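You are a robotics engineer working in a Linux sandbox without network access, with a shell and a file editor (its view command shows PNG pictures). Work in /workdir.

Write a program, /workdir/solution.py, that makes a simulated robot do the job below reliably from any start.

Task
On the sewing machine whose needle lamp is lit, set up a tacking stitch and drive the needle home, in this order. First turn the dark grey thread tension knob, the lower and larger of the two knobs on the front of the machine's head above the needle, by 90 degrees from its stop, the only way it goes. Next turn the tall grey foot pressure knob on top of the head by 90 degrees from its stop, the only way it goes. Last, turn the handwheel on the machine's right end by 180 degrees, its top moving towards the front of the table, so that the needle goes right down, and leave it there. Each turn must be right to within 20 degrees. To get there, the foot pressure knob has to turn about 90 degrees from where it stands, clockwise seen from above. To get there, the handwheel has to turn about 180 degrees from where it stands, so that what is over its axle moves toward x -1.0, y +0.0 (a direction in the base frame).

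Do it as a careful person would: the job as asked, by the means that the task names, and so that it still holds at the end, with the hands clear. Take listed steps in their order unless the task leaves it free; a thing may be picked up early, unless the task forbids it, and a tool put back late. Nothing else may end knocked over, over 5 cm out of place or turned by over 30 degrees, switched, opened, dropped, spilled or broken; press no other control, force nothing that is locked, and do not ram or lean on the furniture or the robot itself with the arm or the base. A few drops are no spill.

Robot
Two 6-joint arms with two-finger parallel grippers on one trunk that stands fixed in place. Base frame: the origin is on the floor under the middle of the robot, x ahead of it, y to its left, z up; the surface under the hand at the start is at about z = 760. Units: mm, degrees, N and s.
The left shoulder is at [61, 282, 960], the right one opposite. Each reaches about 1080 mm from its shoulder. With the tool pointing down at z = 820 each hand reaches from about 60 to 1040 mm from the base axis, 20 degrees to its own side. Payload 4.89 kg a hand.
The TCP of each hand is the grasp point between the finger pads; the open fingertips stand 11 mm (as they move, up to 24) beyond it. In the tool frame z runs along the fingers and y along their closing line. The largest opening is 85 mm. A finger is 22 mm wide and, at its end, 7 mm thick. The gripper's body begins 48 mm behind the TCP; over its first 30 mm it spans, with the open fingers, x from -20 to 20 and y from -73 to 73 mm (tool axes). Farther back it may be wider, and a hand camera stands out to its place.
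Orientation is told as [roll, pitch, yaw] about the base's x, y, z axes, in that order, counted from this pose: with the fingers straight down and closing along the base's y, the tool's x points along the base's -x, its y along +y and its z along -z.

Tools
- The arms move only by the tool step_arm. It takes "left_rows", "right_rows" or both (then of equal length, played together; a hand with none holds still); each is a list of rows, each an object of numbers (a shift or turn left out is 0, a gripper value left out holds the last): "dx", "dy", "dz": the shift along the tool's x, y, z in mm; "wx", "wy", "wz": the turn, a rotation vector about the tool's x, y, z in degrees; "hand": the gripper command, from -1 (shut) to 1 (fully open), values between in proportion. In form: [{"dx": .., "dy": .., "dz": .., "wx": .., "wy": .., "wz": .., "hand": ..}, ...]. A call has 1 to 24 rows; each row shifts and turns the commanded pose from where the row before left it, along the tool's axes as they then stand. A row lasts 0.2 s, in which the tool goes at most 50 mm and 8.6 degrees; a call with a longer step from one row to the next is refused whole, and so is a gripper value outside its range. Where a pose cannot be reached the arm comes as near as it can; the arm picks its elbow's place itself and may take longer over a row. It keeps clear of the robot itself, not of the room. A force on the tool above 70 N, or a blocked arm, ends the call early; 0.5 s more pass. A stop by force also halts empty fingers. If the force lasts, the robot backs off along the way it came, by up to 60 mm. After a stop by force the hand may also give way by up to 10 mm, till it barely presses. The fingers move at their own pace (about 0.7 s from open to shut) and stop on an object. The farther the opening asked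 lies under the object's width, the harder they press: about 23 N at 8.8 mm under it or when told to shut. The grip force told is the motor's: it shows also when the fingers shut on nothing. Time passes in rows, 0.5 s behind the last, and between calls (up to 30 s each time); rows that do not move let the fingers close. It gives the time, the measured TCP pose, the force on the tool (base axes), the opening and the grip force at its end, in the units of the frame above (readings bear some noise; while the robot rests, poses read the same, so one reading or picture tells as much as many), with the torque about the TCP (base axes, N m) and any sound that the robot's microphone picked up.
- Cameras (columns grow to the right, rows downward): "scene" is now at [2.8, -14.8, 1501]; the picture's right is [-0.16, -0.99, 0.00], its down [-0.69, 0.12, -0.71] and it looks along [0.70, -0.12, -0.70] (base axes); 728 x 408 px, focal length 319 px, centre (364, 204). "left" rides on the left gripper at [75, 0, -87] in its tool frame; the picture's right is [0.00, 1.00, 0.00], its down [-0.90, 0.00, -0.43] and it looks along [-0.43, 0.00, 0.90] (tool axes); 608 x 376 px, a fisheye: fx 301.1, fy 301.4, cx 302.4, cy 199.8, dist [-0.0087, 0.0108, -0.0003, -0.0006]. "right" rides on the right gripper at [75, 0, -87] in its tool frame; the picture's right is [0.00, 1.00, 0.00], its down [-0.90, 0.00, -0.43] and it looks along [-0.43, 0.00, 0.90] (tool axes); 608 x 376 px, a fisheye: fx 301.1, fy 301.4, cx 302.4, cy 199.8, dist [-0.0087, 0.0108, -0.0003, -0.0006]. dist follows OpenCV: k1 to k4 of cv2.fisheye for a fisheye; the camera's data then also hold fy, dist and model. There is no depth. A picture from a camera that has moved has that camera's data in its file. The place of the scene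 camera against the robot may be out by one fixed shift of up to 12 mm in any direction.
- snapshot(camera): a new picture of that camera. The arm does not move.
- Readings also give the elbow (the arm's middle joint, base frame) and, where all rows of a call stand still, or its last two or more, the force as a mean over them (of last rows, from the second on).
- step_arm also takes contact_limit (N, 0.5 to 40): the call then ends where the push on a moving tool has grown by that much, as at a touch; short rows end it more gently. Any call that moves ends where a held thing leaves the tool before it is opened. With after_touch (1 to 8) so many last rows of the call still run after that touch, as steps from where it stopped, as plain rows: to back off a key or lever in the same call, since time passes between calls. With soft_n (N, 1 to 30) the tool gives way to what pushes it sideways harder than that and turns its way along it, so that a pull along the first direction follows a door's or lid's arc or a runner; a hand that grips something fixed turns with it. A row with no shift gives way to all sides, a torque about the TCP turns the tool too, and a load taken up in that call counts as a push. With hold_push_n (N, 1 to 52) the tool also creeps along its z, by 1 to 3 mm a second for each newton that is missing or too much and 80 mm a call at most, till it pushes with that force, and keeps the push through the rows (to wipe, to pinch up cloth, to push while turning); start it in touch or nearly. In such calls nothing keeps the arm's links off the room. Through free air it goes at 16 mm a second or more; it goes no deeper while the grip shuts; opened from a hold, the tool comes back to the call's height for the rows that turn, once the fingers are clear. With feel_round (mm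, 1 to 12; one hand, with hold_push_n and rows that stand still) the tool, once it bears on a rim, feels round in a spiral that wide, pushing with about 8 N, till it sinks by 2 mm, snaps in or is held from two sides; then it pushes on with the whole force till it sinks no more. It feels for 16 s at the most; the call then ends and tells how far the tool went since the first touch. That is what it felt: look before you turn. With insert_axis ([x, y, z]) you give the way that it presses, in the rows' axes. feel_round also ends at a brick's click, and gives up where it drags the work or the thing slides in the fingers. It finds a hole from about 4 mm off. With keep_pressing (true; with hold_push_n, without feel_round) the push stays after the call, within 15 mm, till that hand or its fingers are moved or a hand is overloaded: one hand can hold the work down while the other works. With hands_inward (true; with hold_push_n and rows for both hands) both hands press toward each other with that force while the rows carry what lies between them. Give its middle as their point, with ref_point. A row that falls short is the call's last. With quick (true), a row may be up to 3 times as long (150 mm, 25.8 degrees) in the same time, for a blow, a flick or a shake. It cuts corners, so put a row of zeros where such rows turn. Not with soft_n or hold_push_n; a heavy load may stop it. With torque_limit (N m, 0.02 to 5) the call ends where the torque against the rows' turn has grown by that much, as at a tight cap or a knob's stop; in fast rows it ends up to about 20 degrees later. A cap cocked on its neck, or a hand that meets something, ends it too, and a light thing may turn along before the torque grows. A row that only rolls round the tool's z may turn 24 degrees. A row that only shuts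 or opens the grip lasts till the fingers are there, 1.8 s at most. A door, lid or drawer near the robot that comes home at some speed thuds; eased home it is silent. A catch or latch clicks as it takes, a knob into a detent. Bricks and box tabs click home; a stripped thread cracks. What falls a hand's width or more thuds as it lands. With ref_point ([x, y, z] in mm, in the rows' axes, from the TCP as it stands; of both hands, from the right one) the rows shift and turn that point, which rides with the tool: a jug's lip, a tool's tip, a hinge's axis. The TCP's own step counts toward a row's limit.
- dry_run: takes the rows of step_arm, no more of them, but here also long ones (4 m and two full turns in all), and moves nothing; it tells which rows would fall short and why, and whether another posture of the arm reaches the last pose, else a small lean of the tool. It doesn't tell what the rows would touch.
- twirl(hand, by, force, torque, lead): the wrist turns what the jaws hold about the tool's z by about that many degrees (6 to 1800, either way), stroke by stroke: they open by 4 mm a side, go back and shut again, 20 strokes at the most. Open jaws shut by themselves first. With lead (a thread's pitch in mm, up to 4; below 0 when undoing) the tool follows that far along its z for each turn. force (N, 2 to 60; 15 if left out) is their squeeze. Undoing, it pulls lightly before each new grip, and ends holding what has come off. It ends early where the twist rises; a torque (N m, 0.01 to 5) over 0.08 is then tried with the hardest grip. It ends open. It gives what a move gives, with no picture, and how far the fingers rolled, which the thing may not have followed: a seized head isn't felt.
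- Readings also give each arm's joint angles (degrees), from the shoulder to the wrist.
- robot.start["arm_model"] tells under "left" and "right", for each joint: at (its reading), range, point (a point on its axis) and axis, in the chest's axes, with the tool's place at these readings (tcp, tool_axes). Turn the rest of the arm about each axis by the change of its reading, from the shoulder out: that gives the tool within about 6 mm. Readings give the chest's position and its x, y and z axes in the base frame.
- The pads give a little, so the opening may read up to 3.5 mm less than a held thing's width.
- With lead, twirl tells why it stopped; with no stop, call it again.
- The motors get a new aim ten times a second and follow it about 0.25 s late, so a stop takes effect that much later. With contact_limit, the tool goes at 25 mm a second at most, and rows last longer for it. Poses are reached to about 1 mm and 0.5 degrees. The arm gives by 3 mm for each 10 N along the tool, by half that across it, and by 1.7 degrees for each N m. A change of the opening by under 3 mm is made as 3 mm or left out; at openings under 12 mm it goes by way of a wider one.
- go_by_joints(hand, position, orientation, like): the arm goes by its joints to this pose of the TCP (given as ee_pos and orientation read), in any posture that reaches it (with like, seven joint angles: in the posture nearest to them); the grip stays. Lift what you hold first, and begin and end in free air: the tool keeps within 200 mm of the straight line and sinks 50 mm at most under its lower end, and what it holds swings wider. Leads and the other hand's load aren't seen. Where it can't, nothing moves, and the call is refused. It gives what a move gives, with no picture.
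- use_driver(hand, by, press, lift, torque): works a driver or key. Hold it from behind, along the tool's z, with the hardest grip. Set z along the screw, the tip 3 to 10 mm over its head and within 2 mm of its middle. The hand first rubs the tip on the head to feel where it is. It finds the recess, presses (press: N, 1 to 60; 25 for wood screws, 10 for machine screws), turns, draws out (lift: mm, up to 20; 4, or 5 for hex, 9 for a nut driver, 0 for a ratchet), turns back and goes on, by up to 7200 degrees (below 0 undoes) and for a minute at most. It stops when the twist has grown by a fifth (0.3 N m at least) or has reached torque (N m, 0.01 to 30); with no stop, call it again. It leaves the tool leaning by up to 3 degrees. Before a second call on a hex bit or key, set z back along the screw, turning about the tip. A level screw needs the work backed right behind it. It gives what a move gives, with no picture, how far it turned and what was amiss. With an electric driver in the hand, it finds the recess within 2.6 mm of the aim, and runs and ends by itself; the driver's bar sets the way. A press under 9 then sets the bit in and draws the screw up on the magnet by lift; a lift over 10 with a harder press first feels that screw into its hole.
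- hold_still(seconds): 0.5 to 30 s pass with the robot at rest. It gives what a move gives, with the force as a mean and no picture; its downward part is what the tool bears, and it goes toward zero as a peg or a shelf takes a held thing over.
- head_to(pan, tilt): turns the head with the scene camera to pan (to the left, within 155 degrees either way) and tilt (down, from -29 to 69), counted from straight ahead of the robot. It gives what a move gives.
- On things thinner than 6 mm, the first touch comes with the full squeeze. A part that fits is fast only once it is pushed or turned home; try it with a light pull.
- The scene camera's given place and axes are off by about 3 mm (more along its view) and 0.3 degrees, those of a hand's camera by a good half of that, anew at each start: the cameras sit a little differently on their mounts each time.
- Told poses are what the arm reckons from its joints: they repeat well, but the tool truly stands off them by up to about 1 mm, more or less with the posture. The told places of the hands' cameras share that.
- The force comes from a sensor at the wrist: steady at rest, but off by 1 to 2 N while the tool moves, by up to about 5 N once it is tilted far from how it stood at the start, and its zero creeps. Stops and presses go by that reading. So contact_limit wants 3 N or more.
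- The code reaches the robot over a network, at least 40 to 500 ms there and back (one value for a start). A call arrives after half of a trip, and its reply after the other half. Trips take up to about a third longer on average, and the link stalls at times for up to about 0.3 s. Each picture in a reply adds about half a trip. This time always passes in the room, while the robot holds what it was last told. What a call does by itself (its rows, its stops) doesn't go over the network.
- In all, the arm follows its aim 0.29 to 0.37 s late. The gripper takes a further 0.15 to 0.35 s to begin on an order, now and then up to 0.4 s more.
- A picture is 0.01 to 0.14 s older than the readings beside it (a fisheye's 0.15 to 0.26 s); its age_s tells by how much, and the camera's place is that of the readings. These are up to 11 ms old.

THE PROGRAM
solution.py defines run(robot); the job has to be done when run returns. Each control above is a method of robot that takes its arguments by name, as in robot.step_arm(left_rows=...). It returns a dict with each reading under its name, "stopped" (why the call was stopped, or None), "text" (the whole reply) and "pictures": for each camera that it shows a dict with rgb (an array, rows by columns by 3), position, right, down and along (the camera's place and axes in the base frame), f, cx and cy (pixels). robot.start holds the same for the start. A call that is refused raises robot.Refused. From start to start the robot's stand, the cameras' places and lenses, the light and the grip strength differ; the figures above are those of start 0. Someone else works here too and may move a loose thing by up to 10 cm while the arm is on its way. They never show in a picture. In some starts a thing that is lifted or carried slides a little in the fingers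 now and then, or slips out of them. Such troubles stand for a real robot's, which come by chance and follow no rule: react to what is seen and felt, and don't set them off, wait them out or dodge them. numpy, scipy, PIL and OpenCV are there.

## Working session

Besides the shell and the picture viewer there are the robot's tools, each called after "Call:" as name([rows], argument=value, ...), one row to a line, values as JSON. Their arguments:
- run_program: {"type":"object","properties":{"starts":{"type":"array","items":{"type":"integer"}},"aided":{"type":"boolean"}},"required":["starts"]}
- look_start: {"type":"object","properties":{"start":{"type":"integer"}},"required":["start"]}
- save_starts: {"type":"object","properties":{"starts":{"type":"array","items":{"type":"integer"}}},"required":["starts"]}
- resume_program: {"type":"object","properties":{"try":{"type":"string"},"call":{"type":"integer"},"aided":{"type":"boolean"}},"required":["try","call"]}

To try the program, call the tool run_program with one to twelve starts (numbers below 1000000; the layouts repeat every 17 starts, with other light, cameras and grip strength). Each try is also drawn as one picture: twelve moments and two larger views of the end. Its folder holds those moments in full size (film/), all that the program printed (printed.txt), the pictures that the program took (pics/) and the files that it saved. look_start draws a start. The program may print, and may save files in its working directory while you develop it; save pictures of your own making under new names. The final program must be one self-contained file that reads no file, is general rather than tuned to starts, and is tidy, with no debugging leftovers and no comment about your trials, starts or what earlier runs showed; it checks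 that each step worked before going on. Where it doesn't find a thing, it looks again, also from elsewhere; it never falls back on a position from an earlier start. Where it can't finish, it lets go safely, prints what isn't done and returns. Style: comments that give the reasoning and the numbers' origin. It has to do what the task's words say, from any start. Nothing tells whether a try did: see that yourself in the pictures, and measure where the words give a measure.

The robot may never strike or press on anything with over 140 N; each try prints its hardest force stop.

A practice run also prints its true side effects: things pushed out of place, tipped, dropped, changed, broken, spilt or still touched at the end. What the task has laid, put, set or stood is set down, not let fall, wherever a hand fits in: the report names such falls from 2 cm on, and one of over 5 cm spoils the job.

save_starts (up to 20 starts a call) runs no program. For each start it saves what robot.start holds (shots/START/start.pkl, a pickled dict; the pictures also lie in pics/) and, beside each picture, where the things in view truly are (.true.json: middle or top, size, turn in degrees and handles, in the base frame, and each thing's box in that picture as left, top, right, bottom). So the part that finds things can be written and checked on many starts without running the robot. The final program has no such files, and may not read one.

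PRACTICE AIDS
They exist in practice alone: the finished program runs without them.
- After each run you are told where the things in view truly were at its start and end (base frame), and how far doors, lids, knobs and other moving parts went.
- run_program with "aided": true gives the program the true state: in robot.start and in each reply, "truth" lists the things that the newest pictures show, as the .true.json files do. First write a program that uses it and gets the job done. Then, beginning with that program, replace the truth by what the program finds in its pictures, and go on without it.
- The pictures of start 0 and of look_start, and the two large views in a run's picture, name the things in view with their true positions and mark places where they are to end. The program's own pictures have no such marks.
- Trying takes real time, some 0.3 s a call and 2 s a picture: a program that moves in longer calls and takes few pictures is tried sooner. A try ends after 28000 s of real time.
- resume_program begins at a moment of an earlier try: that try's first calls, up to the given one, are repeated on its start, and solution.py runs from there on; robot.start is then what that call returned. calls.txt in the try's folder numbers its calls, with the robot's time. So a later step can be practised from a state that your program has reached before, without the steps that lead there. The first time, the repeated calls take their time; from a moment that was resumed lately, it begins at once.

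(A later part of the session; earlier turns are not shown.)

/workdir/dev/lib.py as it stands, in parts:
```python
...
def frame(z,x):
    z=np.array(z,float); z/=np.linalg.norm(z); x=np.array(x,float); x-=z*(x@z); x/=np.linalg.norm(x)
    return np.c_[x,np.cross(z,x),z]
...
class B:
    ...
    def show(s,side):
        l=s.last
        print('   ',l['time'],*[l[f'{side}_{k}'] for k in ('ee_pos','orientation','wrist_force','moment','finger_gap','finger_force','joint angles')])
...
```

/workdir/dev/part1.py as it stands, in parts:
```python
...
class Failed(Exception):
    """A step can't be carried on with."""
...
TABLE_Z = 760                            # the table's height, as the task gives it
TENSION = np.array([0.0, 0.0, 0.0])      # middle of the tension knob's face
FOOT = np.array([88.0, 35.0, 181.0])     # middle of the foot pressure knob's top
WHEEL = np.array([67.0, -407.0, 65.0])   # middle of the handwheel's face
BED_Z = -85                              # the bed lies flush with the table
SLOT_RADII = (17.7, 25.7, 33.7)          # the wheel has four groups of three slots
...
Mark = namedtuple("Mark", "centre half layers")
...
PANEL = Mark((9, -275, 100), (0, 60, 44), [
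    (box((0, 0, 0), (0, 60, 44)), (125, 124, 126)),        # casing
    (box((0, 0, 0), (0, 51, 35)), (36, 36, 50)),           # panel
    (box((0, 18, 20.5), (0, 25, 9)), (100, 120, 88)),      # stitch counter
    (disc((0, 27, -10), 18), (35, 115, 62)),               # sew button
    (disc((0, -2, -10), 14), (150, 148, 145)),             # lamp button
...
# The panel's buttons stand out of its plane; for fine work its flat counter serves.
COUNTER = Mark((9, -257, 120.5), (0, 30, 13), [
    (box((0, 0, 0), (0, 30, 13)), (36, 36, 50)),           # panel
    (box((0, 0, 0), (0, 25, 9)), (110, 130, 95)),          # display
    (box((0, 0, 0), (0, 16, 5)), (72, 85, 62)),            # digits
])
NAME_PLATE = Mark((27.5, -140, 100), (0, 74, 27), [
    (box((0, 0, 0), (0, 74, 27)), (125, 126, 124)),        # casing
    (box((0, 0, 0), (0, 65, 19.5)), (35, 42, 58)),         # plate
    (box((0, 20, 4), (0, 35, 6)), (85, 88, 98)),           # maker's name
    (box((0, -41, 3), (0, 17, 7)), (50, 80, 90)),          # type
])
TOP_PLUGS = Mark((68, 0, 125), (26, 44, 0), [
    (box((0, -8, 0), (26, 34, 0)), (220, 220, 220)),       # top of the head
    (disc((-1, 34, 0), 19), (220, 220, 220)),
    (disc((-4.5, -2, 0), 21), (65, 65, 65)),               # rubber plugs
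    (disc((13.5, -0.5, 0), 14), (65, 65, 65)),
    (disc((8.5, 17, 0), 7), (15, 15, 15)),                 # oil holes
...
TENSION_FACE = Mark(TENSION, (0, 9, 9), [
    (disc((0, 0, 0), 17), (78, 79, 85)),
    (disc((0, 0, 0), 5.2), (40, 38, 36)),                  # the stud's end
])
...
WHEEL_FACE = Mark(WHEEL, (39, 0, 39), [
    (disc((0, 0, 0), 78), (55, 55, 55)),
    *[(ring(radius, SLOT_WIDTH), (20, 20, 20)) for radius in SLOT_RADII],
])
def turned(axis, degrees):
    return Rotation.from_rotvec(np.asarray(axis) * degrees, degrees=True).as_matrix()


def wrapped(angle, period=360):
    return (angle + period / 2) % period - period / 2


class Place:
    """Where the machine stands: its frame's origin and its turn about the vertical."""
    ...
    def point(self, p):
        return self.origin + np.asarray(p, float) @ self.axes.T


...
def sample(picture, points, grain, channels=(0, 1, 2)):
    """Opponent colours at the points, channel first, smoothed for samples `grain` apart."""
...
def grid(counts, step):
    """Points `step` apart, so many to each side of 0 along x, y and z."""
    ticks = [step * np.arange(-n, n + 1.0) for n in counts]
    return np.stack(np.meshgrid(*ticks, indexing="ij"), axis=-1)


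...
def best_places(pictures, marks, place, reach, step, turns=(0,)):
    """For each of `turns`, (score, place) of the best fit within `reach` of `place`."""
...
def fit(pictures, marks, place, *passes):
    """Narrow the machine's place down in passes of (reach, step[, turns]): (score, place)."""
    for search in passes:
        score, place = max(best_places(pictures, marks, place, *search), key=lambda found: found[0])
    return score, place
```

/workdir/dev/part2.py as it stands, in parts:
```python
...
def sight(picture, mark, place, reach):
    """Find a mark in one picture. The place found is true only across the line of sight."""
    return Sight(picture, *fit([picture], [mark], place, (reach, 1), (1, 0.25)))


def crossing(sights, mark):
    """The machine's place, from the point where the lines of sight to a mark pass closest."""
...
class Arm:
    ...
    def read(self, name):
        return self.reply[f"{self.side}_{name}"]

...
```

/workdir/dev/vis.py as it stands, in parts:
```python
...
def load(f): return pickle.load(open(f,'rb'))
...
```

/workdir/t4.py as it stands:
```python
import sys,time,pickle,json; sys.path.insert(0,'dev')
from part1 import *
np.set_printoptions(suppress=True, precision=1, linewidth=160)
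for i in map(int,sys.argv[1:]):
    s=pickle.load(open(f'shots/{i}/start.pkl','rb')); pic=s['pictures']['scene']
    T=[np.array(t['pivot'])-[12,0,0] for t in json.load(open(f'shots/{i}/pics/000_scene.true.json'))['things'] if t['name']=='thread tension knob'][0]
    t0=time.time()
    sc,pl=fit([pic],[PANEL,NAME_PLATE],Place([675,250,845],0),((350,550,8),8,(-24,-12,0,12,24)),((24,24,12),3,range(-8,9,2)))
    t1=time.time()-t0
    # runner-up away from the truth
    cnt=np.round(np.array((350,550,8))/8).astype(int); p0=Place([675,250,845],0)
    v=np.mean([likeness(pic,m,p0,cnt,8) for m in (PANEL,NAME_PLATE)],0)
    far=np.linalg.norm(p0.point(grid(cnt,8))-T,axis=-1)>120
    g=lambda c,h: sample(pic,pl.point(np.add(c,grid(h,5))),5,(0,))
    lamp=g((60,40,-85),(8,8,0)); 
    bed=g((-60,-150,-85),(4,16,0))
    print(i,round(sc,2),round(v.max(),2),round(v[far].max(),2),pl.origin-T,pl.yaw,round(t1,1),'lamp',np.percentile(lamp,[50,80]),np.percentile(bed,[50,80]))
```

View /workdir/m.png

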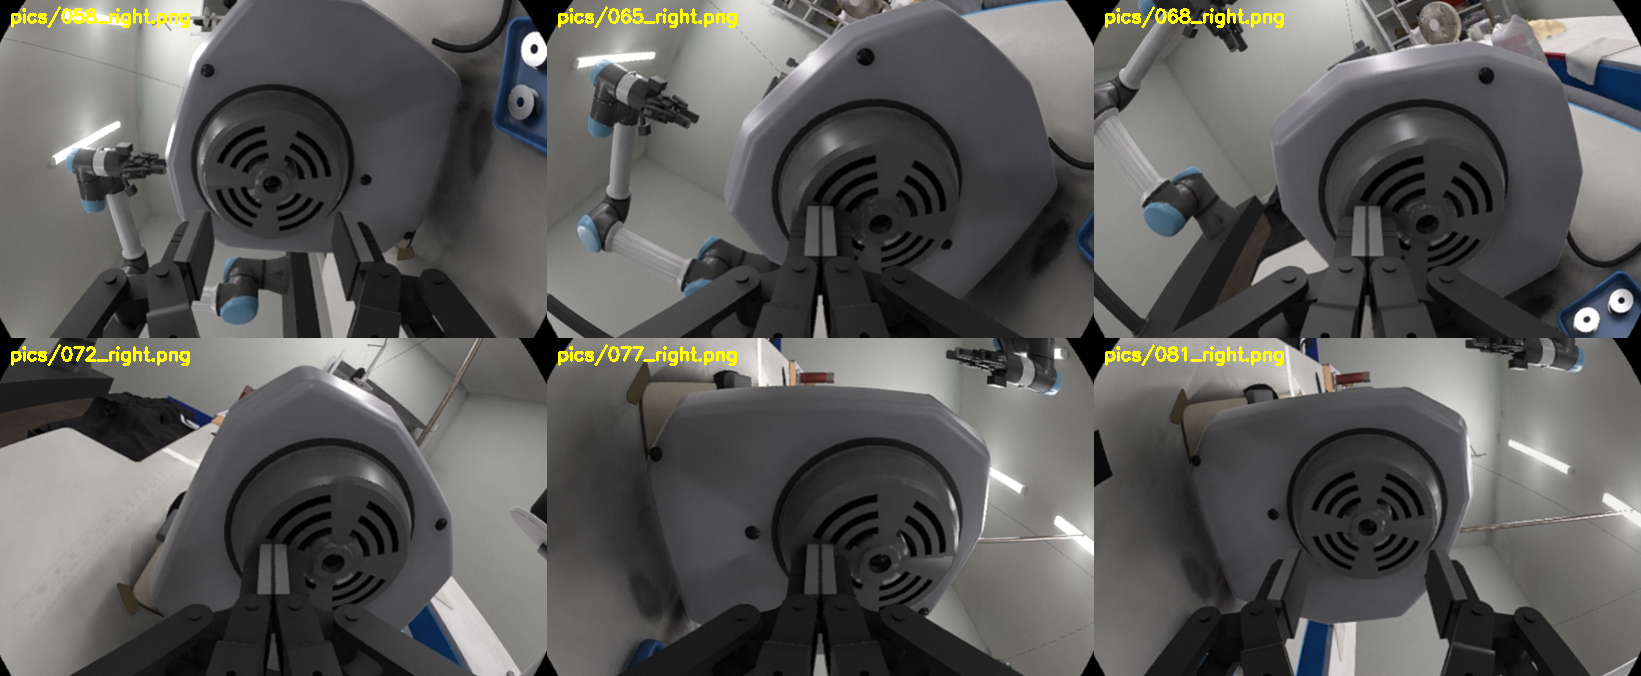

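```bash
cd /workdir && cat > t5.py <<'EOF'
import pickle,glob,numpy as np,sys
exec(open('dev/part1.py').read()); exec(open('dev/part2.py').read())
np.set_printoptions(suppress=True,precision=1,linewidth=160)
res={}
for d in sorted(glob.glob('runs/010_*')+glob.glob('runs/009_*')):
    k=int(d.split('start')[1]); T=np.array([548 if k%17 in (1,4,7,10,13) else 648,253,845.])
    true=Place(T,0)
    fits=[pickle.load(open(f,'rb')) for f in sorted(glob.glob(d+'/fit*.pkl'))]
    sur=[f for f in fits if len(f[0])==2][0][0]
    print(d)
    for name,m in (('counter',COUNTER),('plate',NAME_PLATE),('plugs',TOP_PLUGS)):
        out=[]
        for p in sur:
            sc,pl=fit([p],[m],true,(8,1),(1,0.25))
            out.append((round(float(sc),2),pl.origin-T))
        sc,pl=fit(sur,[m],true,(10,1),(1,0.25))
        res.setdefault(name,[]).append(pl.origin-T)
        print('  ',name,round(float(sc),2),pl.origin-T,out)
    # close looks at plugs
    top=[f[0][0] for f in fits if len(f[0])==1 and f[0][0]['position'][2]>1100 and f[0][0].get('model')=='fisheye']
    if len(top)>=2:
        s=[sight(p,TOP_PLUGS,true,8) for p in top[:2]]
        e=crossing(s,TOP_PLUGS).origin-T
        res.setdefault('close',[]).append(e); print('   close plugs',e)
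for k,v in res.items(): print(k,np.mean(v,0),np.std(v,0))
EOF
python t5.py
```

```text
runs/009_start3
   counter 0.88 [-1.8  0.5 -0.5] [(0.87, array([-2. ,  0.5, -0.2])), (0.89, array([-2. ,  1. , -0.2]))]
   plate 0.76 [-0.8  1.5 -0.2] [(0.76, array([ 1.2,  0.8, -1.5])), (0.79, array([-4. ,  3.5,  2. ]))]
   plugs 0.83 [ 4.2 -0.2  0.5] [(0.83, array([ 6.2,  1.2, -0.5])), (0.84, array([ 4. , -0.2,  0.5]))]
runs/009_start4
   counter 0.89 [ 3.  1. -1.] [(0.89, array([ 2. ,  1. , -0.2])), (0.9, array([ 2.2,  2. , -0.5]))]
   plate 0.81 [ 3.2  2.5 -1. ] [(0.81, array([ 3. ,  1.8, -0.8])), (0.83, array([0. , 4.5, 1.5]))]
   plugs 0.83 [5.5 1.2 0.8] [(0.81, array([6. , 1.8, 0.5])), (0.84, array([5.5, 1.2, 0.8]))]
runs/010_start10
   counter 0.88 [-1.8  3.5  0.2] [(0.89, array([-2.8,  3.8,  0.8])), (0.91, array([-2.5,  4.5,  1.2]))]
   plate 0.79 [-1.2  4.   0. ] [(0.79, array([ 0.2,  3.8, -1.5])), (0.8, array([-4. ,  5.5,  2.2]))]
   plugs 0.83 [1.5 1.8 1. ] [(0.82, array([ 3.2,  3.5, -0.2])), (0.84, array([4., 2., 0.]))]
   close plugs [ 0.6  0.1 -0. ]
runs/010_start4
   counter 0.89 [ 3.   1.  -1.2] [(0.89, array([-0.5,  2. ,  1.2])), (0.9, array([ 3.2,  1. , -1.5]))]
   plate 0.81 [ 3.2  2.8 -1.2] [(0.81, array([ 2.5,  2. , -0.8])), (0.82, array([-0.2,  4.8,  1.2]))]
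   plugs 0.82 [5.2 1.5 0.8] [(0.81, array([6. , 2. , 0.2])), (0.83, array([3.8, 1.2, 1.5]))]
   close plugs [ 3.2 -0.7  4.2]
runs/010_start5
   counter 0.87 [ 0.   1.5 -0.5] [(0.89, array([-4.8,  3. ,  2.8])), (0.9, array([-1.8,  3.8,  1.5]))]
   plate 0.81 [0.5 3.2 0. ] [(0.81, array([0. , 2.5, 0. ])), (0.83, array([-3. ,  5.8,  3.2]))]
   plugs 0.83 [4.2 2.2 1.5] [(0.82, array([5. , 3. , 0.8])), (0.84, array([4.2, 2.2, 1.8]))]
   close plugs [ 1.5 -0.3 -0.4]
runs/010_start6
   counter 0.88 [-3.   0.5 -0.2] [(0.88, array([-3. ,  0.2,  0. ])), (0.9, array([-1.8, -1. , -1.5]))]
   plate 0.76 [-2.2  0.8  0. ] [(0.77, array([ 0.2,  0. , -1.5])), (0.79, array([-4.8,  2.8,  1.8]))]
   plugs 0.83 [ 1.5 -1.8  1. ] [(0.83, array([ 5.2,  0.8, -0.8])), (0.84, array([ 2. , -1.8,  0.5]))]
   close plugs [0.2 0.  0.5]
runs/010_start7
   counter 0.86 [ 0.   0.5 -2.5] [(0.88, array([-4.2,  1.8,  0.5])), (0.9, array([-2.8,  4. , -0.2]))]
   plate 0.72 [ 0.2  3.  -1.2] [(0.75, array([-2. ,  1.5,  0.5])), (0.76, array([-5.5,  7.2,  3.2]))]
   plugs 0.83 [5.5 4.  0.2] [(0.82, array([1.5, 0.8, 2.5])), (0.84, array([3. , 3.8, 1.5]))]
   close plugs [2.3 0.7 2.9]
runs/010_start8
   counter 0.87 [-0.8  1.2  0.8] [(0.9, array([-4. ,  2.2,  2.5])), (0.9, array([-3.5,  4.8,  3.2]))]
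   plate 0.81 [0.5 2.5 0.2] [(0.82, array([0.2, 1.8, 0. ])), (0.83, array([-3.5,  4.8,  3.5]))]
   plugs 0.81 [4.8 1.8 1.2] [(0.81, array([ 7. ,  4. , -0.5])), (0.83, array([5. , 1.8, 1.5]))]
   close plugs [ 2.3 -0.7 -0.5]
counter [-0.2  1.2 -0.6] [2.  0.9 0.9]
plate [ 0.4  2.5 -0.4] [1.8 0.9 0.6]
plugs [4.1 1.3 0.9] [1.5 1.6 0.4]
close [ 1.7 -0.1  1.1] [1.  0.5 1.8]
```

```bash
cd /workdir && cp dev/part2.py dev/part2_old.py && python - <<'EOF'
s=open('dev/part1.py').read()
s=s.replace('COUNTER = Mark((9, -257, 120.5)','COUNTER = Mark((9, -256, 120)')
s=s.replace('NAME_PLATE = Mark((27.5, -140, 100)','NAME_PLATE = Mark((28, -138, 99.5)')
s=s.replace('TOP_PLUGS = Mark((68, 0, 125)','TOP_PLUGS = Mark((70.5, 0, 125.5)')
open('dev/part1.py','w').write(s)
EOF
cat > dev/part2.py <<'EOF'


Sight = namedtuple("Sight", "picture score place")


def sight(picture, mark, place, reach):
    """Find a mark in one picture. The place found is true only across the line of sight."""
    return Sight(picture, *fit([picture], [mark], place, (reach, 1), (1, 0.25)))


def crossing(sights, mark):
    """The machine's place, from the point where the lines of sight to a mark pass closest."""
    across, aims = [], []
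    for seen in sights:
        eye = seen.picture["position"]
        line = seen.place.point(mark.centre) - eye
        across.append(np.eye(3) - np.outer(line, line) / (line @ line))
        aims.append(across[-1] @ eye)
    centre = np.linalg.solve(sum(across), sum(aims))
    place = sights[0].place
    return Place(centre - place.axes @ mark.centre, place.yaw)


def around(sights, control, radii):
    """Brightness round a control's axis, a value a degree, as a mean over radii and sights."""
    spokes = np.array([turned(control.axis, angle) @ control.side for angle in range(360)])
    points = control.centre + np.multiply.outer(radii, spokes)
    return np.mean([sample(seen.picture, seen.place.point(points), 0.5, [0]) for seen in sights],
                   axis=(0, 1, 2))


def pointer_angle(sights):
    """Where the white line on the tension knob's face points, or None if it doesn't show."""
    profile = around(sights, TENSION_KNOB, np.arange(4.5, 8.1, 0.5))    # from stud to edge
    # Unlike a sheen, the line is narrow: it outshines the face 25 degrees to both sides.
    ridge = profile - np.maximum(np.roll(profile, 25), np.roll(profile, -25))
    ridge = gaussian_filter1d(ridge, 4, mode="wrap")
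    return float(ridge.argmax()) if ridge.max() > 0.08 * np.median(profile) else None


def slot_angle(sights):
    """The turn of the handwheel's slots, which repeat every 90 degrees, or None."""
    # The two outer rings of slots are set against the metal just inside them, so
    # that a finger or a shadow, which covers both, counts for nothing.
    slots = around(sights, HANDWHEEL, SLOT_RADII[1:])
    metal = around(sights, HANDWHEEL, np.subtract(SLOT_RADII[1:], 4))
    wave = np.mean((metal - slots) * np.exp(4j * np.radians(np.arange(360))))
    return np.degrees(np.angle(wave)) / 4 if abs(wave) > 0.06 * metal.mean() else None


def lamp_is_lit(picture, place):
    """The lamp makes the bed by the needle about half as bright again as the rest of it."""
    by_needle, elsewhere = (
        np.median(sample(picture, place.point(centre + grid(counts, 5)), 5, [0]))
        for centre, counts in (((60, 40, BED_Z), (8, 8, 0)), ((-60, -150, BED_Z), (4, 16, 0))))
    return by_needle > 1.2 * elsewhere


def spot_machine(picture):
    """The lit machine's place to about 20 mm from one picture of the head's camera, or None."""
    # All of the table top within the arms' reach, the machine facing the robot more or less.
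    table = Place((675, 250, TABLE_Z - BED_Z), 0)
    marks = [PANEL, NAME_PLATE]
    rough = best_places([picture], marks, table, (350, 550, 8), 8, range(-24, 25, 12))
    for _, place in sorted(rough, key=lambda found: -found[0]):
        score, place = fit([picture], marks, place, ((24, 24, 12), 3, range(-8, 9, 2)))
        # A true match correlates by about 0.8, any other pair of dark patches by under 0.6.
        if score > 0.68 and lamp_is_lit(picture, place):
            return place
    return None


# --------------------------------------------------------------------- moving

HAND_DOWN = np.diag([-1.0, 1.0, -1.0])    # the tool's axes at orientation [0, 0, 0]
MAX_ROWS = 24                             # in one call of step_arm
MAX_GAP = 85                              # the fingers' largest opening
FINGERTIPS = 23.5                         # how far they stand beyond the TCP when nearly shut


def tool_axes(along, camera_side):
    """Tool axes with the fingers along one direction and the camera towards the other."""
    y = np.cross(along, camera_side)
    y /= np.linalg.norm(y)
    return np.column_stack([np.cross(y, along), y, along])


class Arm:
    """One arm, with its latest readings."""

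    def __init__(self, robot, side):
        self.robot, self.side, self.reply = robot, side, robot.start

    def read(self, name):
        return self.reply[f"{self.side}_{name}"]

    def pose(self):
        turn = Rotation.from_euler("xyz", self.read("orientation"), degrees=True)
        return np.array(self.read("ee_pos")), turn.as_matrix() @ HAND_DOWN

    def picture(self):
        return self.robot.snapshot(camera=self.side)["pictures"][self.side]

    def play(self, rows, gap=None, **options):
        """Play rows, with the fingers going to `gap`. Returns why they stopped early, or None."""
        if gap is not None:
            rows = [{**row, "hand": 2 * gap / MAX_GAP - 1} for row in rows]
        for first in range(0, len(rows), MAX_ROWS):
            part = {f"{self.side}_rows": rows[first:first + MAX_ROWS]}
            self.reply = self.robot.step_arm(**part, **options)
            if self.reply["stopped"]:
                break
        return self.reply["stopped"]

    def move(self, position, axes, stride=35, **options):
        """Go along a straight line, `stride` mm and 8 degrees a row (50 and 8.6 are allowed)."""
        here, now = self.pose()
        shift = position - here
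        turn = Rotation.from_matrix(now.T @ axes).as_rotvec(degrees=True)
        count = int(max(np.linalg.norm(shift) / stride, np.linalg.norm(turn) / 8)) + 1
        rows = []
        for _ in range(count):
            values = np.concatenate([now.T @ shift, turn]) / count
            rows.append(dict(zip(("dx", "dy", "dz", "wx", "wy", "wz"), values.tolist())))
            now = now @ turned(turn, 1 / count)
        return self.play(rows, **options)

    def is_at(self, position, axes):
        """Poses are reached to about 1 mm and 0.5 degrees; a few times that is allowed."""
        here, now = self.pose()
        askew = np.degrees(Rotation.from_matrix(now.T @ axes).magnitude())
        return np.linalg.norm(position - here) < 3 and askew < 2

    def travel(self, position, axes, **options):
        """Move through free air, and make sure of having arrived."""
        for _ in range(3):
            stopped = self.move(position, axes, **options)
            if stopped:
                raise Failed(f"the {self.side} arm was held up ({stopped})")
            if self.is_at(position, axes):
                return
        raise Failed(f"the {self.side} arm can't reach {np.round(position)}")

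    def wrist_is_like(self, posture):
        """Whether the wrist is bent to the same side as in this posture."""
        return self.read("joint angles")[5] * posture[5] > 0

    def change_posture(self, position, axes, posture):
        """Go by the joints to a pose high over the table, or higher if that is refused."""
        with warnings.catch_warnings():
            warnings.simplefilter("ignore")    # at a pitch of 90 any of the equal triples will do
            angles = Rotation.from_matrix(axes @ HAND_DOWN).as_euler("xyz", degrees=True)
        for higher in (0, 40, 80):
            try:
                self.reply = self.robot.go_by_joints(
                    hand=self.side, position=(position + higher * Z).tolist(),
                    orientation=angles.tolist(), like=list(posture))
            except self.robot.Refused:
                continue
            if self.reply["stopped"]:
                raise Failed(f"the {self.side} arm was held up ({self.reply['stopped']})")
            if self.wrist_is_like(posture):
                return
        raise Failed(f"the {self.side} arm can't take the posture that it needs")

    def roll(self, angle, stride, **options):
        """Turn about the fingers' direction. Returns how far the hand went, and why it stopped."""
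        before = self.pose()[1]
        count = int(abs(angle) / stride) + 1
        stopped = self.play([{"wz": float(angle / count)}] * count, **options)
        return Rotation.from_matrix(before.T @ self.pose()[1]).as_rotvec(degrees=True)[2], stopped

    def draw_back(self):
        """Take the fingers straight back, twice as far as they reach over any control."""
        position, axes = self.pose()
        clear = position - 35 * axes[:, 2]
        # The robot may take the end of a push for the loss of a load, and stop once.
        if self.move(clear, axes, stride=8):
            self.travel(clear, axes, stride=8)


# --------------------------------------------------------------- the controls

class Control(namedtuple("Control", "name centre axis side goal mark least_score "
                                    "gap view wait posture")):
    """A thing to turn. Directions and points are in the machine's frame.

    axis: the way the fingers point at it; turns count clockwise, looking along it.
    side: where the hand's camera is at a roll of 0.
    goal: the turn asked for.
    mark, least_score: what it is found by, and about two thirds of a true match's score.
    gap: the fingers' opening on the way to it.
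    view: where the hand looks from, from its centre; the fingertips stay 30 mm off or more.
    wait: where the hand waits, from its centre, high enough for the arm to swing about.
    posture: joint angles near to those that the arm should have there.
    """

    def hand_pose(self, place, offset, roll=0):
        axes = turned(self.axis, roll) @ tool_axes(self.axis, self.side)
        return place.point(self.centre + offset), place.axes @ axes


# This knob is only 85 mm over the table. The wrist is bent over (sixth joint below 0)
# so that the arm stays clear of the table while the hand is level. The fingers open
# to 10 mm on each side of a knob.
TENSION_KNOB = Control(
    name="thread tension knob", centre=TENSION, axis=X, side=Z, goal=90,
    mark=TENSION_FACE, least_score=0.42, gap=44, view=(-50, 0, 15),
    wait=(-170, -20, 300), posture=(10, -10, 0, 105, 0, -100, 0))
# This knob's own top is blank, so it is found by the plugs beside its foot.
FOOT_KNOB = Control(
    name="foot pressure knob", centre=FOOT, axis=-Z, side=-X, goal=90,
    mark=TOP_PLUGS, least_score=0.56, gap=38, view=(-30, -15, 55),
    wait=(-220, 0, 150), posture=(0, -10, 0, 95, 85, 90, 0))
# Seen from the machine's right end, the top goes to the front anticlockwise.
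HANDWHEEL = Control(
    name="handwheel", centre=WHEEL, axis=Y, side=Z, goal=-180,
    mark=WHEEL_FACE, least_score=0.38, gap=MAX_GAP, view=(0, -60, 0),
    wait=(-100, -150, 220), posture=(-25, 20, 0, 90, 20, 25, 0))

TOLERANCE = 20     # what the task allows
GOOD_ENOUGH = 6    # a turn further off than this is corrected, to keep well inside that


def find_machine(robot, left, right):
    """Find the lit machine with the head's camera, looking round if it doesn't show at once."""
    place = spot_machine(robot.start["pictures"]["scene"])
    if place:
        return place
    for arm, outwards in ((left, 1), (right, -1)):    # the hands may be hiding it
        position, axes = arm.pose()
        arm.move(np.array([350, outwards * 450, position[2]]), axes)
    for pan, tilt in ((10, 40), (-20, 40), (40, 40), (10, 55)):
        robot.head_to(pan=pan, tilt=tilt)
        place = spot_machine(robot.snapshot(camera="scene")["pictures"]["scene"])
        if place:
            return place
    raise Failed("no sewing machine with a lit needle lamp is to be seen")


def survey(arm, place):
    """Fix the machine's place to a few mm and a degree with the left hand's camera."""
    # From before and above the machine, two pictures show marks 250 mm apart, which
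    # gives its turn. The second pair of stands is for when the first isn't clear.
    axes = place.axes @ tool_axes(turned(Y, 25) @ X, Z)
    for stands in (((-130, -190, 150), (-130, -30, 150)), ((-150, -160, 200), (-150, 10, 200))):
        pictures = []
        for stand in stands:
            arm.travel(place.point(stand), axes)
            pictures.append(arm.picture())
        score, found = fit(pictures, [COUNTER, NAME_PLATE, TOP_PLUGS], place,
                           (40, 3, range(-6, 7, 3)), (4, 1, np.arange(-2, 2.1, 0.5)))
        if score > 0.55:    # two thirds of a true match's score
            return found
    raise Failed("the hand's camera doesn't find the machine where the head's camera saw it")


def look_closely(arm, control, place):
    """Find a control from close by. Returns the machine's place by it, and the sights.

    The hand looks twice, rolled by nearly half a turn in between: that gives depth,
    and the error of the camera's mount cancels across the line of the fingers.
    """
    for farther, reach in ((0, 10), (30, 25), (0, 10), (15, 10)):
        sights = []
        for roll in np.sign(control.goal) * np.array([85, -85]):
            offset = control.view - farther * control.axis
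            arm.travel(*control.hand_pose(place, offset, roll), gap=control.gap)
            sights.append(sight(arm.picture(), control.mark, place, reach))
        if min(seen.score for seen in sights) > control.least_score:
            expected, place = place, crossing(sights, control.mark)
            # A find near the edge of the search is to be confirmed by another look.
            if np.linalg.norm(place.point(control.centre) - expected.point(control.centre)) < 8:
                return place, sights
    raise Failed(f"the {control.name} isn't to be seen")


def twist_knob(arm, knob, place, angle, width, depth):
    """Grip a knob of this width so deep, turn it by `angle` and let go.

    Returns how far the hand turned with the knob in its grip, and whether it met a stop.
    """
    def holds():
        return abs(arm.read("finger_gap") - width) < 4    # the pads give by up to 3.5

    roll = -angle / 2    # an even swing keeps the camera on its free side
    grip = (depth - FINGERTIPS) * knob.axis
    arm.travel(*knob.hand_pose(place, grip - 25 * knob.axis, roll), gap=knob.gap)
    try:
        if arm.move(*knob.hand_pose(place, grip, roll), stride=4, contact_limit=6):
            return 0, False    # a finger touched something: another look is needed
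        arm.play([{}], gap=0)
        if not holds():
            return 0, False
        # A free knob takes about 0.03 N m. The limit is too low to force its stop,
        # and lower than the pads hold (20 N on each side, 8 mm from the axis or more).
        went, stopped = arm.roll(angle, 4, torque_limit=0.15)
        if not holds():
            raise Failed(f"the {knob.name} slipped from the fingers")
        return went, bool(stopped)
    finally:
        arm.play([{}], gap=knob.gap)
        arm.draw_back()


def set_tension(arm, place):
    """Turn the tension knob from its stop. Returns the turn, as its pointer shows it."""
    knob = TENSION_KNOB
    place, sights = look_closely(arm, knob, place)
    at_stop = pointer_angle(sights)
    goal, gone = knob.goal, 0
    for _ in range(4):
        # The knob is 15 mm long: the fingertips stay 3 mm off the discs behind it.
        went, blocked = twist_knob(arm, knob, place, goal - gone, width=23, depth=12)
        place, sights = look_closely(arm, knob, place)
        pointer = pointer_angle(sights)
        # Where the pointer doesn't show, there is the hand's own turn to go by.
        gone = gone + went if None in (pointer, at_stop) else wrapped(pointer - at_stop)
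        if abs(goal - gone) < GOOD_ENOUGH:
            break
        if blocked and abs(gone) < GOOD_ENOUGH:    # that was towards the stop
            goal = -goal
    return gone * np.sign(goal)


def set_foot_pressure(arm, place):
    """Turn the foot pressure knob. It bears no pointer, so the turn is the gripping hand's."""
    knob = FOOT_KNOB
    gone = 0
    for _ in range(4):
        place, _ = look_closely(arm, knob, place)
        # The grip takes in the knob's cap, over the thinner threaded stem.
        went, _ = twist_knob(arm, knob, place, knob.goal - gone, width=17, depth=16)
        gone += went
        if abs(knob.goal - gone) < GOOD_ENOUGH:
            break
    return gone


def drag_wheel(arm, place, push, gone, at_top):
    """Press the shut fingertips on the wheel's face and carry them round its axle.

    The wheel is a cone, from 83 to 98 mm across, which jaws of 85 mm can't hold.
    Returns the wheel's turn, counted on from `gone`; `at_top` is the slots' first angle.
    """
    wheel = HANDWHEEL
    lever = 29    # as far out as the fingertips, 14 by 22 mm, lie wholly on the face
    roll = (gone - wheel.goal) / 2    # an even swing keeps the camera off the table
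    centre, axes = wheel.hand_pose(place, -FINGERTIPS * wheel.axis, roll)
    touch = centre - lever * axes[:, 1]
    press = {"hold_push_n": push, "keep_pressing": True}
    arm.travel(touch - 12 * axes[:, 2], axes, gap=0)
    arm.play([{}], gap=0)
    try:
        # The face's depth is seen to about 4 mm; it is felt for over twice that.
        if not arm.move(touch + 8 * axes[:, 2], axes, stride=2, contact_limit=4):
            return gone
        arm.play([{}] * 3, **press)
        # Strokes of 30 degrees are short enough to tell a slip by slots that repeat
        # every 90. Six of them make the turn, a seventh makes up for slip.
        for _ in range(7):
            stroke = np.clip(wheel.goal - gone, -30, 30)
            went, stopped = arm.roll(stroke, 5.5, ref_point=[0, lever, 0], **press)
            gone += went
            slots = slot_angle([sight(arm.picture(), wheel.mark, place, 5)])
            if slots is None:
                break
            gone += wrapped(slots - at_top - gone, 90)
            if stopped or abs(wheel.goal - gone) < GOOD_ENOUGH / 2:
                break
        return gone
    finally:
        arm.draw_back()


def lower_needle(arm, place):
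    """Turn the handwheel. Returns the turn, as its slots show it with the fingers off."""
    def look(place):
        for _ in range(2):
            place, sights = look_closely(arm, HANDWHEEL, place)
            slots = slot_angle(sights)
            if slots is not None:
                return place, slots
        raise Failed("the handwheel's slots aren't to be seen")

    place, at_top = look(place)
    gone = 0
    # At 15 N the fingertips' friction is about three times what the wheel takes.
    # Each further go presses a little harder, in case they slipped.
    for push in range(15, 31, 2):
        gone = drag_wheel(arm, place, push, gone, at_top)
        place, slots = look(place)
        gone += wrapped(slots - at_top - gone, 90)
        if abs(HANDWHEEL.goal - gone) < GOOD_ENOUGH:
            break
    return gone


# -------------------------------------------------------------------- the job

def stand_by(arm, control, place):
    arm.change_posture(*control.hand_pose(place, control.wait), control.posture)


def work_on(arm, control, turn, place):
    """Come in to a control, turn it, take the hand clear again and check the turn."""
    if not arm.wrist_is_like(control.posture):
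        stand_by(arm, control, place)
    # The way in and out leads along the control's axis, so as to brush nothing.
    gate = control.hand_pose(place, control.view - 40 * control.axis)
    arm.travel(*gate)
    try:
        gone = turn(arm, place)
    finally:
        arm.travel(*gate)
        arm.travel(*control.hand_pose(place, control.wait))
    if abs(gone - control.goal) > TOLERANCE:
        raise Failed(f"the {control.name} stands {abs(gone - control.goal):.0f} degrees off")
    print(f"The {control.name} is turned by {abs(gone):.0f} degrees.")


def run(robot):
    left, right = Arm(robot, "left"), Arm(robot, "right")
    steps = [(left, TENSION_KNOB, set_tension),
             (left, FOOT_KNOB, set_foot_pressure),
             (right, HANDWHEEL, lower_needle)]
    try:
        place = find_machine(robot, left, right)
        stand_by(right, HANDWHEEL, place)    # this also makes room for the left arm
        stand_by(left, TENSION_KNOB, place)
        place = survey(left, place)
        while steps:
            work_on(*steps[0], place)
            del steps[0]
    except (Failed, robot.Refused) as trouble:
        print(f"Stopped: {trouble}.")
        print("Not done:", ", ".join(control.name for _, control, _ in steps))
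EOF
cat > dev/tail.py <<'EOF'


# ---- development only
np.set_printoptions(suppress=True, precision=1, linewidth=160)
_survey=survey
def survey(arm,place):
    f=_survey(arm,place); print('coarse',place.origin,place.yaw,'survey',f.origin,f.yaw); return f
_crossing=crossing
def crossing(sights,mark):
    f=_crossing(sights,mark); print('  look',f.point(FOOT if mark is TOP_PLUGS else mark.centre),[round(float(s.score),2) for s in sights]); return f
_pa=pointer_angle
def pointer_angle(sights):
    profile = around(sights, TENSION_KNOB, np.arange(4.5, 8.1, 0.5))
    ridge = gaussian_filter1d(profile - np.maximum(np.roll(profile, 25), np.roll(profile, -25)), 4, mode="wrap")
    k=ridge.argmax(); r=np.roll(ridge,-k)/np.median(profile)
    print('  pointer',k,round(float(r[0]),2),round(float(r[25:-25].max()),2)); return _pa(sights)
_sa=slot_angle
def slot_angle(sights):
    slots = around(sights, HANDWHEEL, SLOT_RADII[1:]); metal = around(sights, HANDWHEEL, np.subtract(SLOT_RADII[1:], 4))
    wave = np.mean((metal - slots) * np.exp(4j * np.radians(np.arange(360))))
    print('  slots %.0f/%.2f'%(np.degrees(np.angle(wave))/4,abs(wave)/metal.mean()),end='' if len(sights)==1 else '\n'); return _sa(sights)
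_play=Arm.play
def _p(self,rows,gap=None,**o):
    r=_play(self,rows,gap,**o)
    if (r and o.get('contact_limit')!=4) or 'torque_limit' in o: print('     play',self.reply['time'],len(rows),gap,list(o.values()),str(r)[:90],*[self.read(k) for k in ('wrist_force','moment','finger_gap','finger_force')])
    return r
Arm.play=_p
EOF
cat dev/part1.py dev/part2.py dev/tail.py > solution.py && python -c "import ast;ast.parse(open('solution.py').read())" && python t4.py 2>&1 | tail -42
```

```text
(no output)
```

```bash
cd /workdir && cat t4.py; awk 'length>100' solution.py | head
```

```text
import sys,time,pickle,json; sys.path.insert(0,'dev')
from part1 import *
np.set_printoptions(suppress=True, precision=1, linewidth=160)
for i in map(int,sys.argv[1:]):
    s=pickle.load(open(f'shots/{i}/start.pkl','rb')); pic=s['pictures']['scene']
    T=[np.array(t['pivot'])-[12,0,0] for t in json.load(open(f'shots/{i}/pics/000_scene.true.json'))['things'] if t['name']=='thread tension knob'][0]
    t0=time.time()
    sc,pl=fit([pic],[PANEL,NAME_PLATE],Place([675,250,845],0),((350,550,8),8,(-24,-12,0,12,24)),((24,24,12),3,range(-8,9,2)))
    t1=time.time()-t0
    # runner-up away from the truth
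    cnt=np.round(np.array((350,550,8))/8).astype(int); p0=Place([675,250,845],0)
    v=np.mean([likeness(pic,m,p0,cnt,8) for m in (PANEL,NAME_PLATE)],0)
    far=np.linalg.norm(p0.point(grid(cnt,8))-T,axis=-1)>120
    g=lambda c,h: sample(pic,pl.point(np.add(c,grid(h,5))),5,(0,))
    lamp=g((60,40,-85),(8,8,0)); 
    bed=g((-60,-150,-85),(4,16,0))
    print(i,round(sc,2),round(v.max(),2),round(v[far].max(),2),pl.origin-T,pl.yaw,round(t1,1),'lamp',np.percentile(lamp,[50,80]),np.percentile(bed,[50,80]))
    f=_crossing(sights,mark); print('  look',f.point(FOOT if mark is TOP_PLUGS else mark.centre),[round(float(s.score),2) for s in sights]); return f
    ridge = gaussian_filter1d(profile - np.maximum(np.roll(profile, 25), np.roll(profile, -25)), 4, mode="wrap")
    slots = around(sights, HANDWHEEL, SLOT_RADII[1:]); metal = around(sights, HANDWHEEL, np.subtract(SLOT_RADII[1:], 4))
    print('  slots %.0f/%.2f'%(np.degrees(np.angle(wave))/4,abs(wave)/metal.mean()),end='' if len(sights)==1 else '\n'); return _sa(sights)
    if (r and o.get('contact_limit')!=4) or 'torque_limit' in o: print('     play',self.reply['time'],len(rows),gap,list(o.values()),str(r)[:90],*[self.read(k) for k in ('wrist_force','moment','finger_gap','finger_force')])
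```

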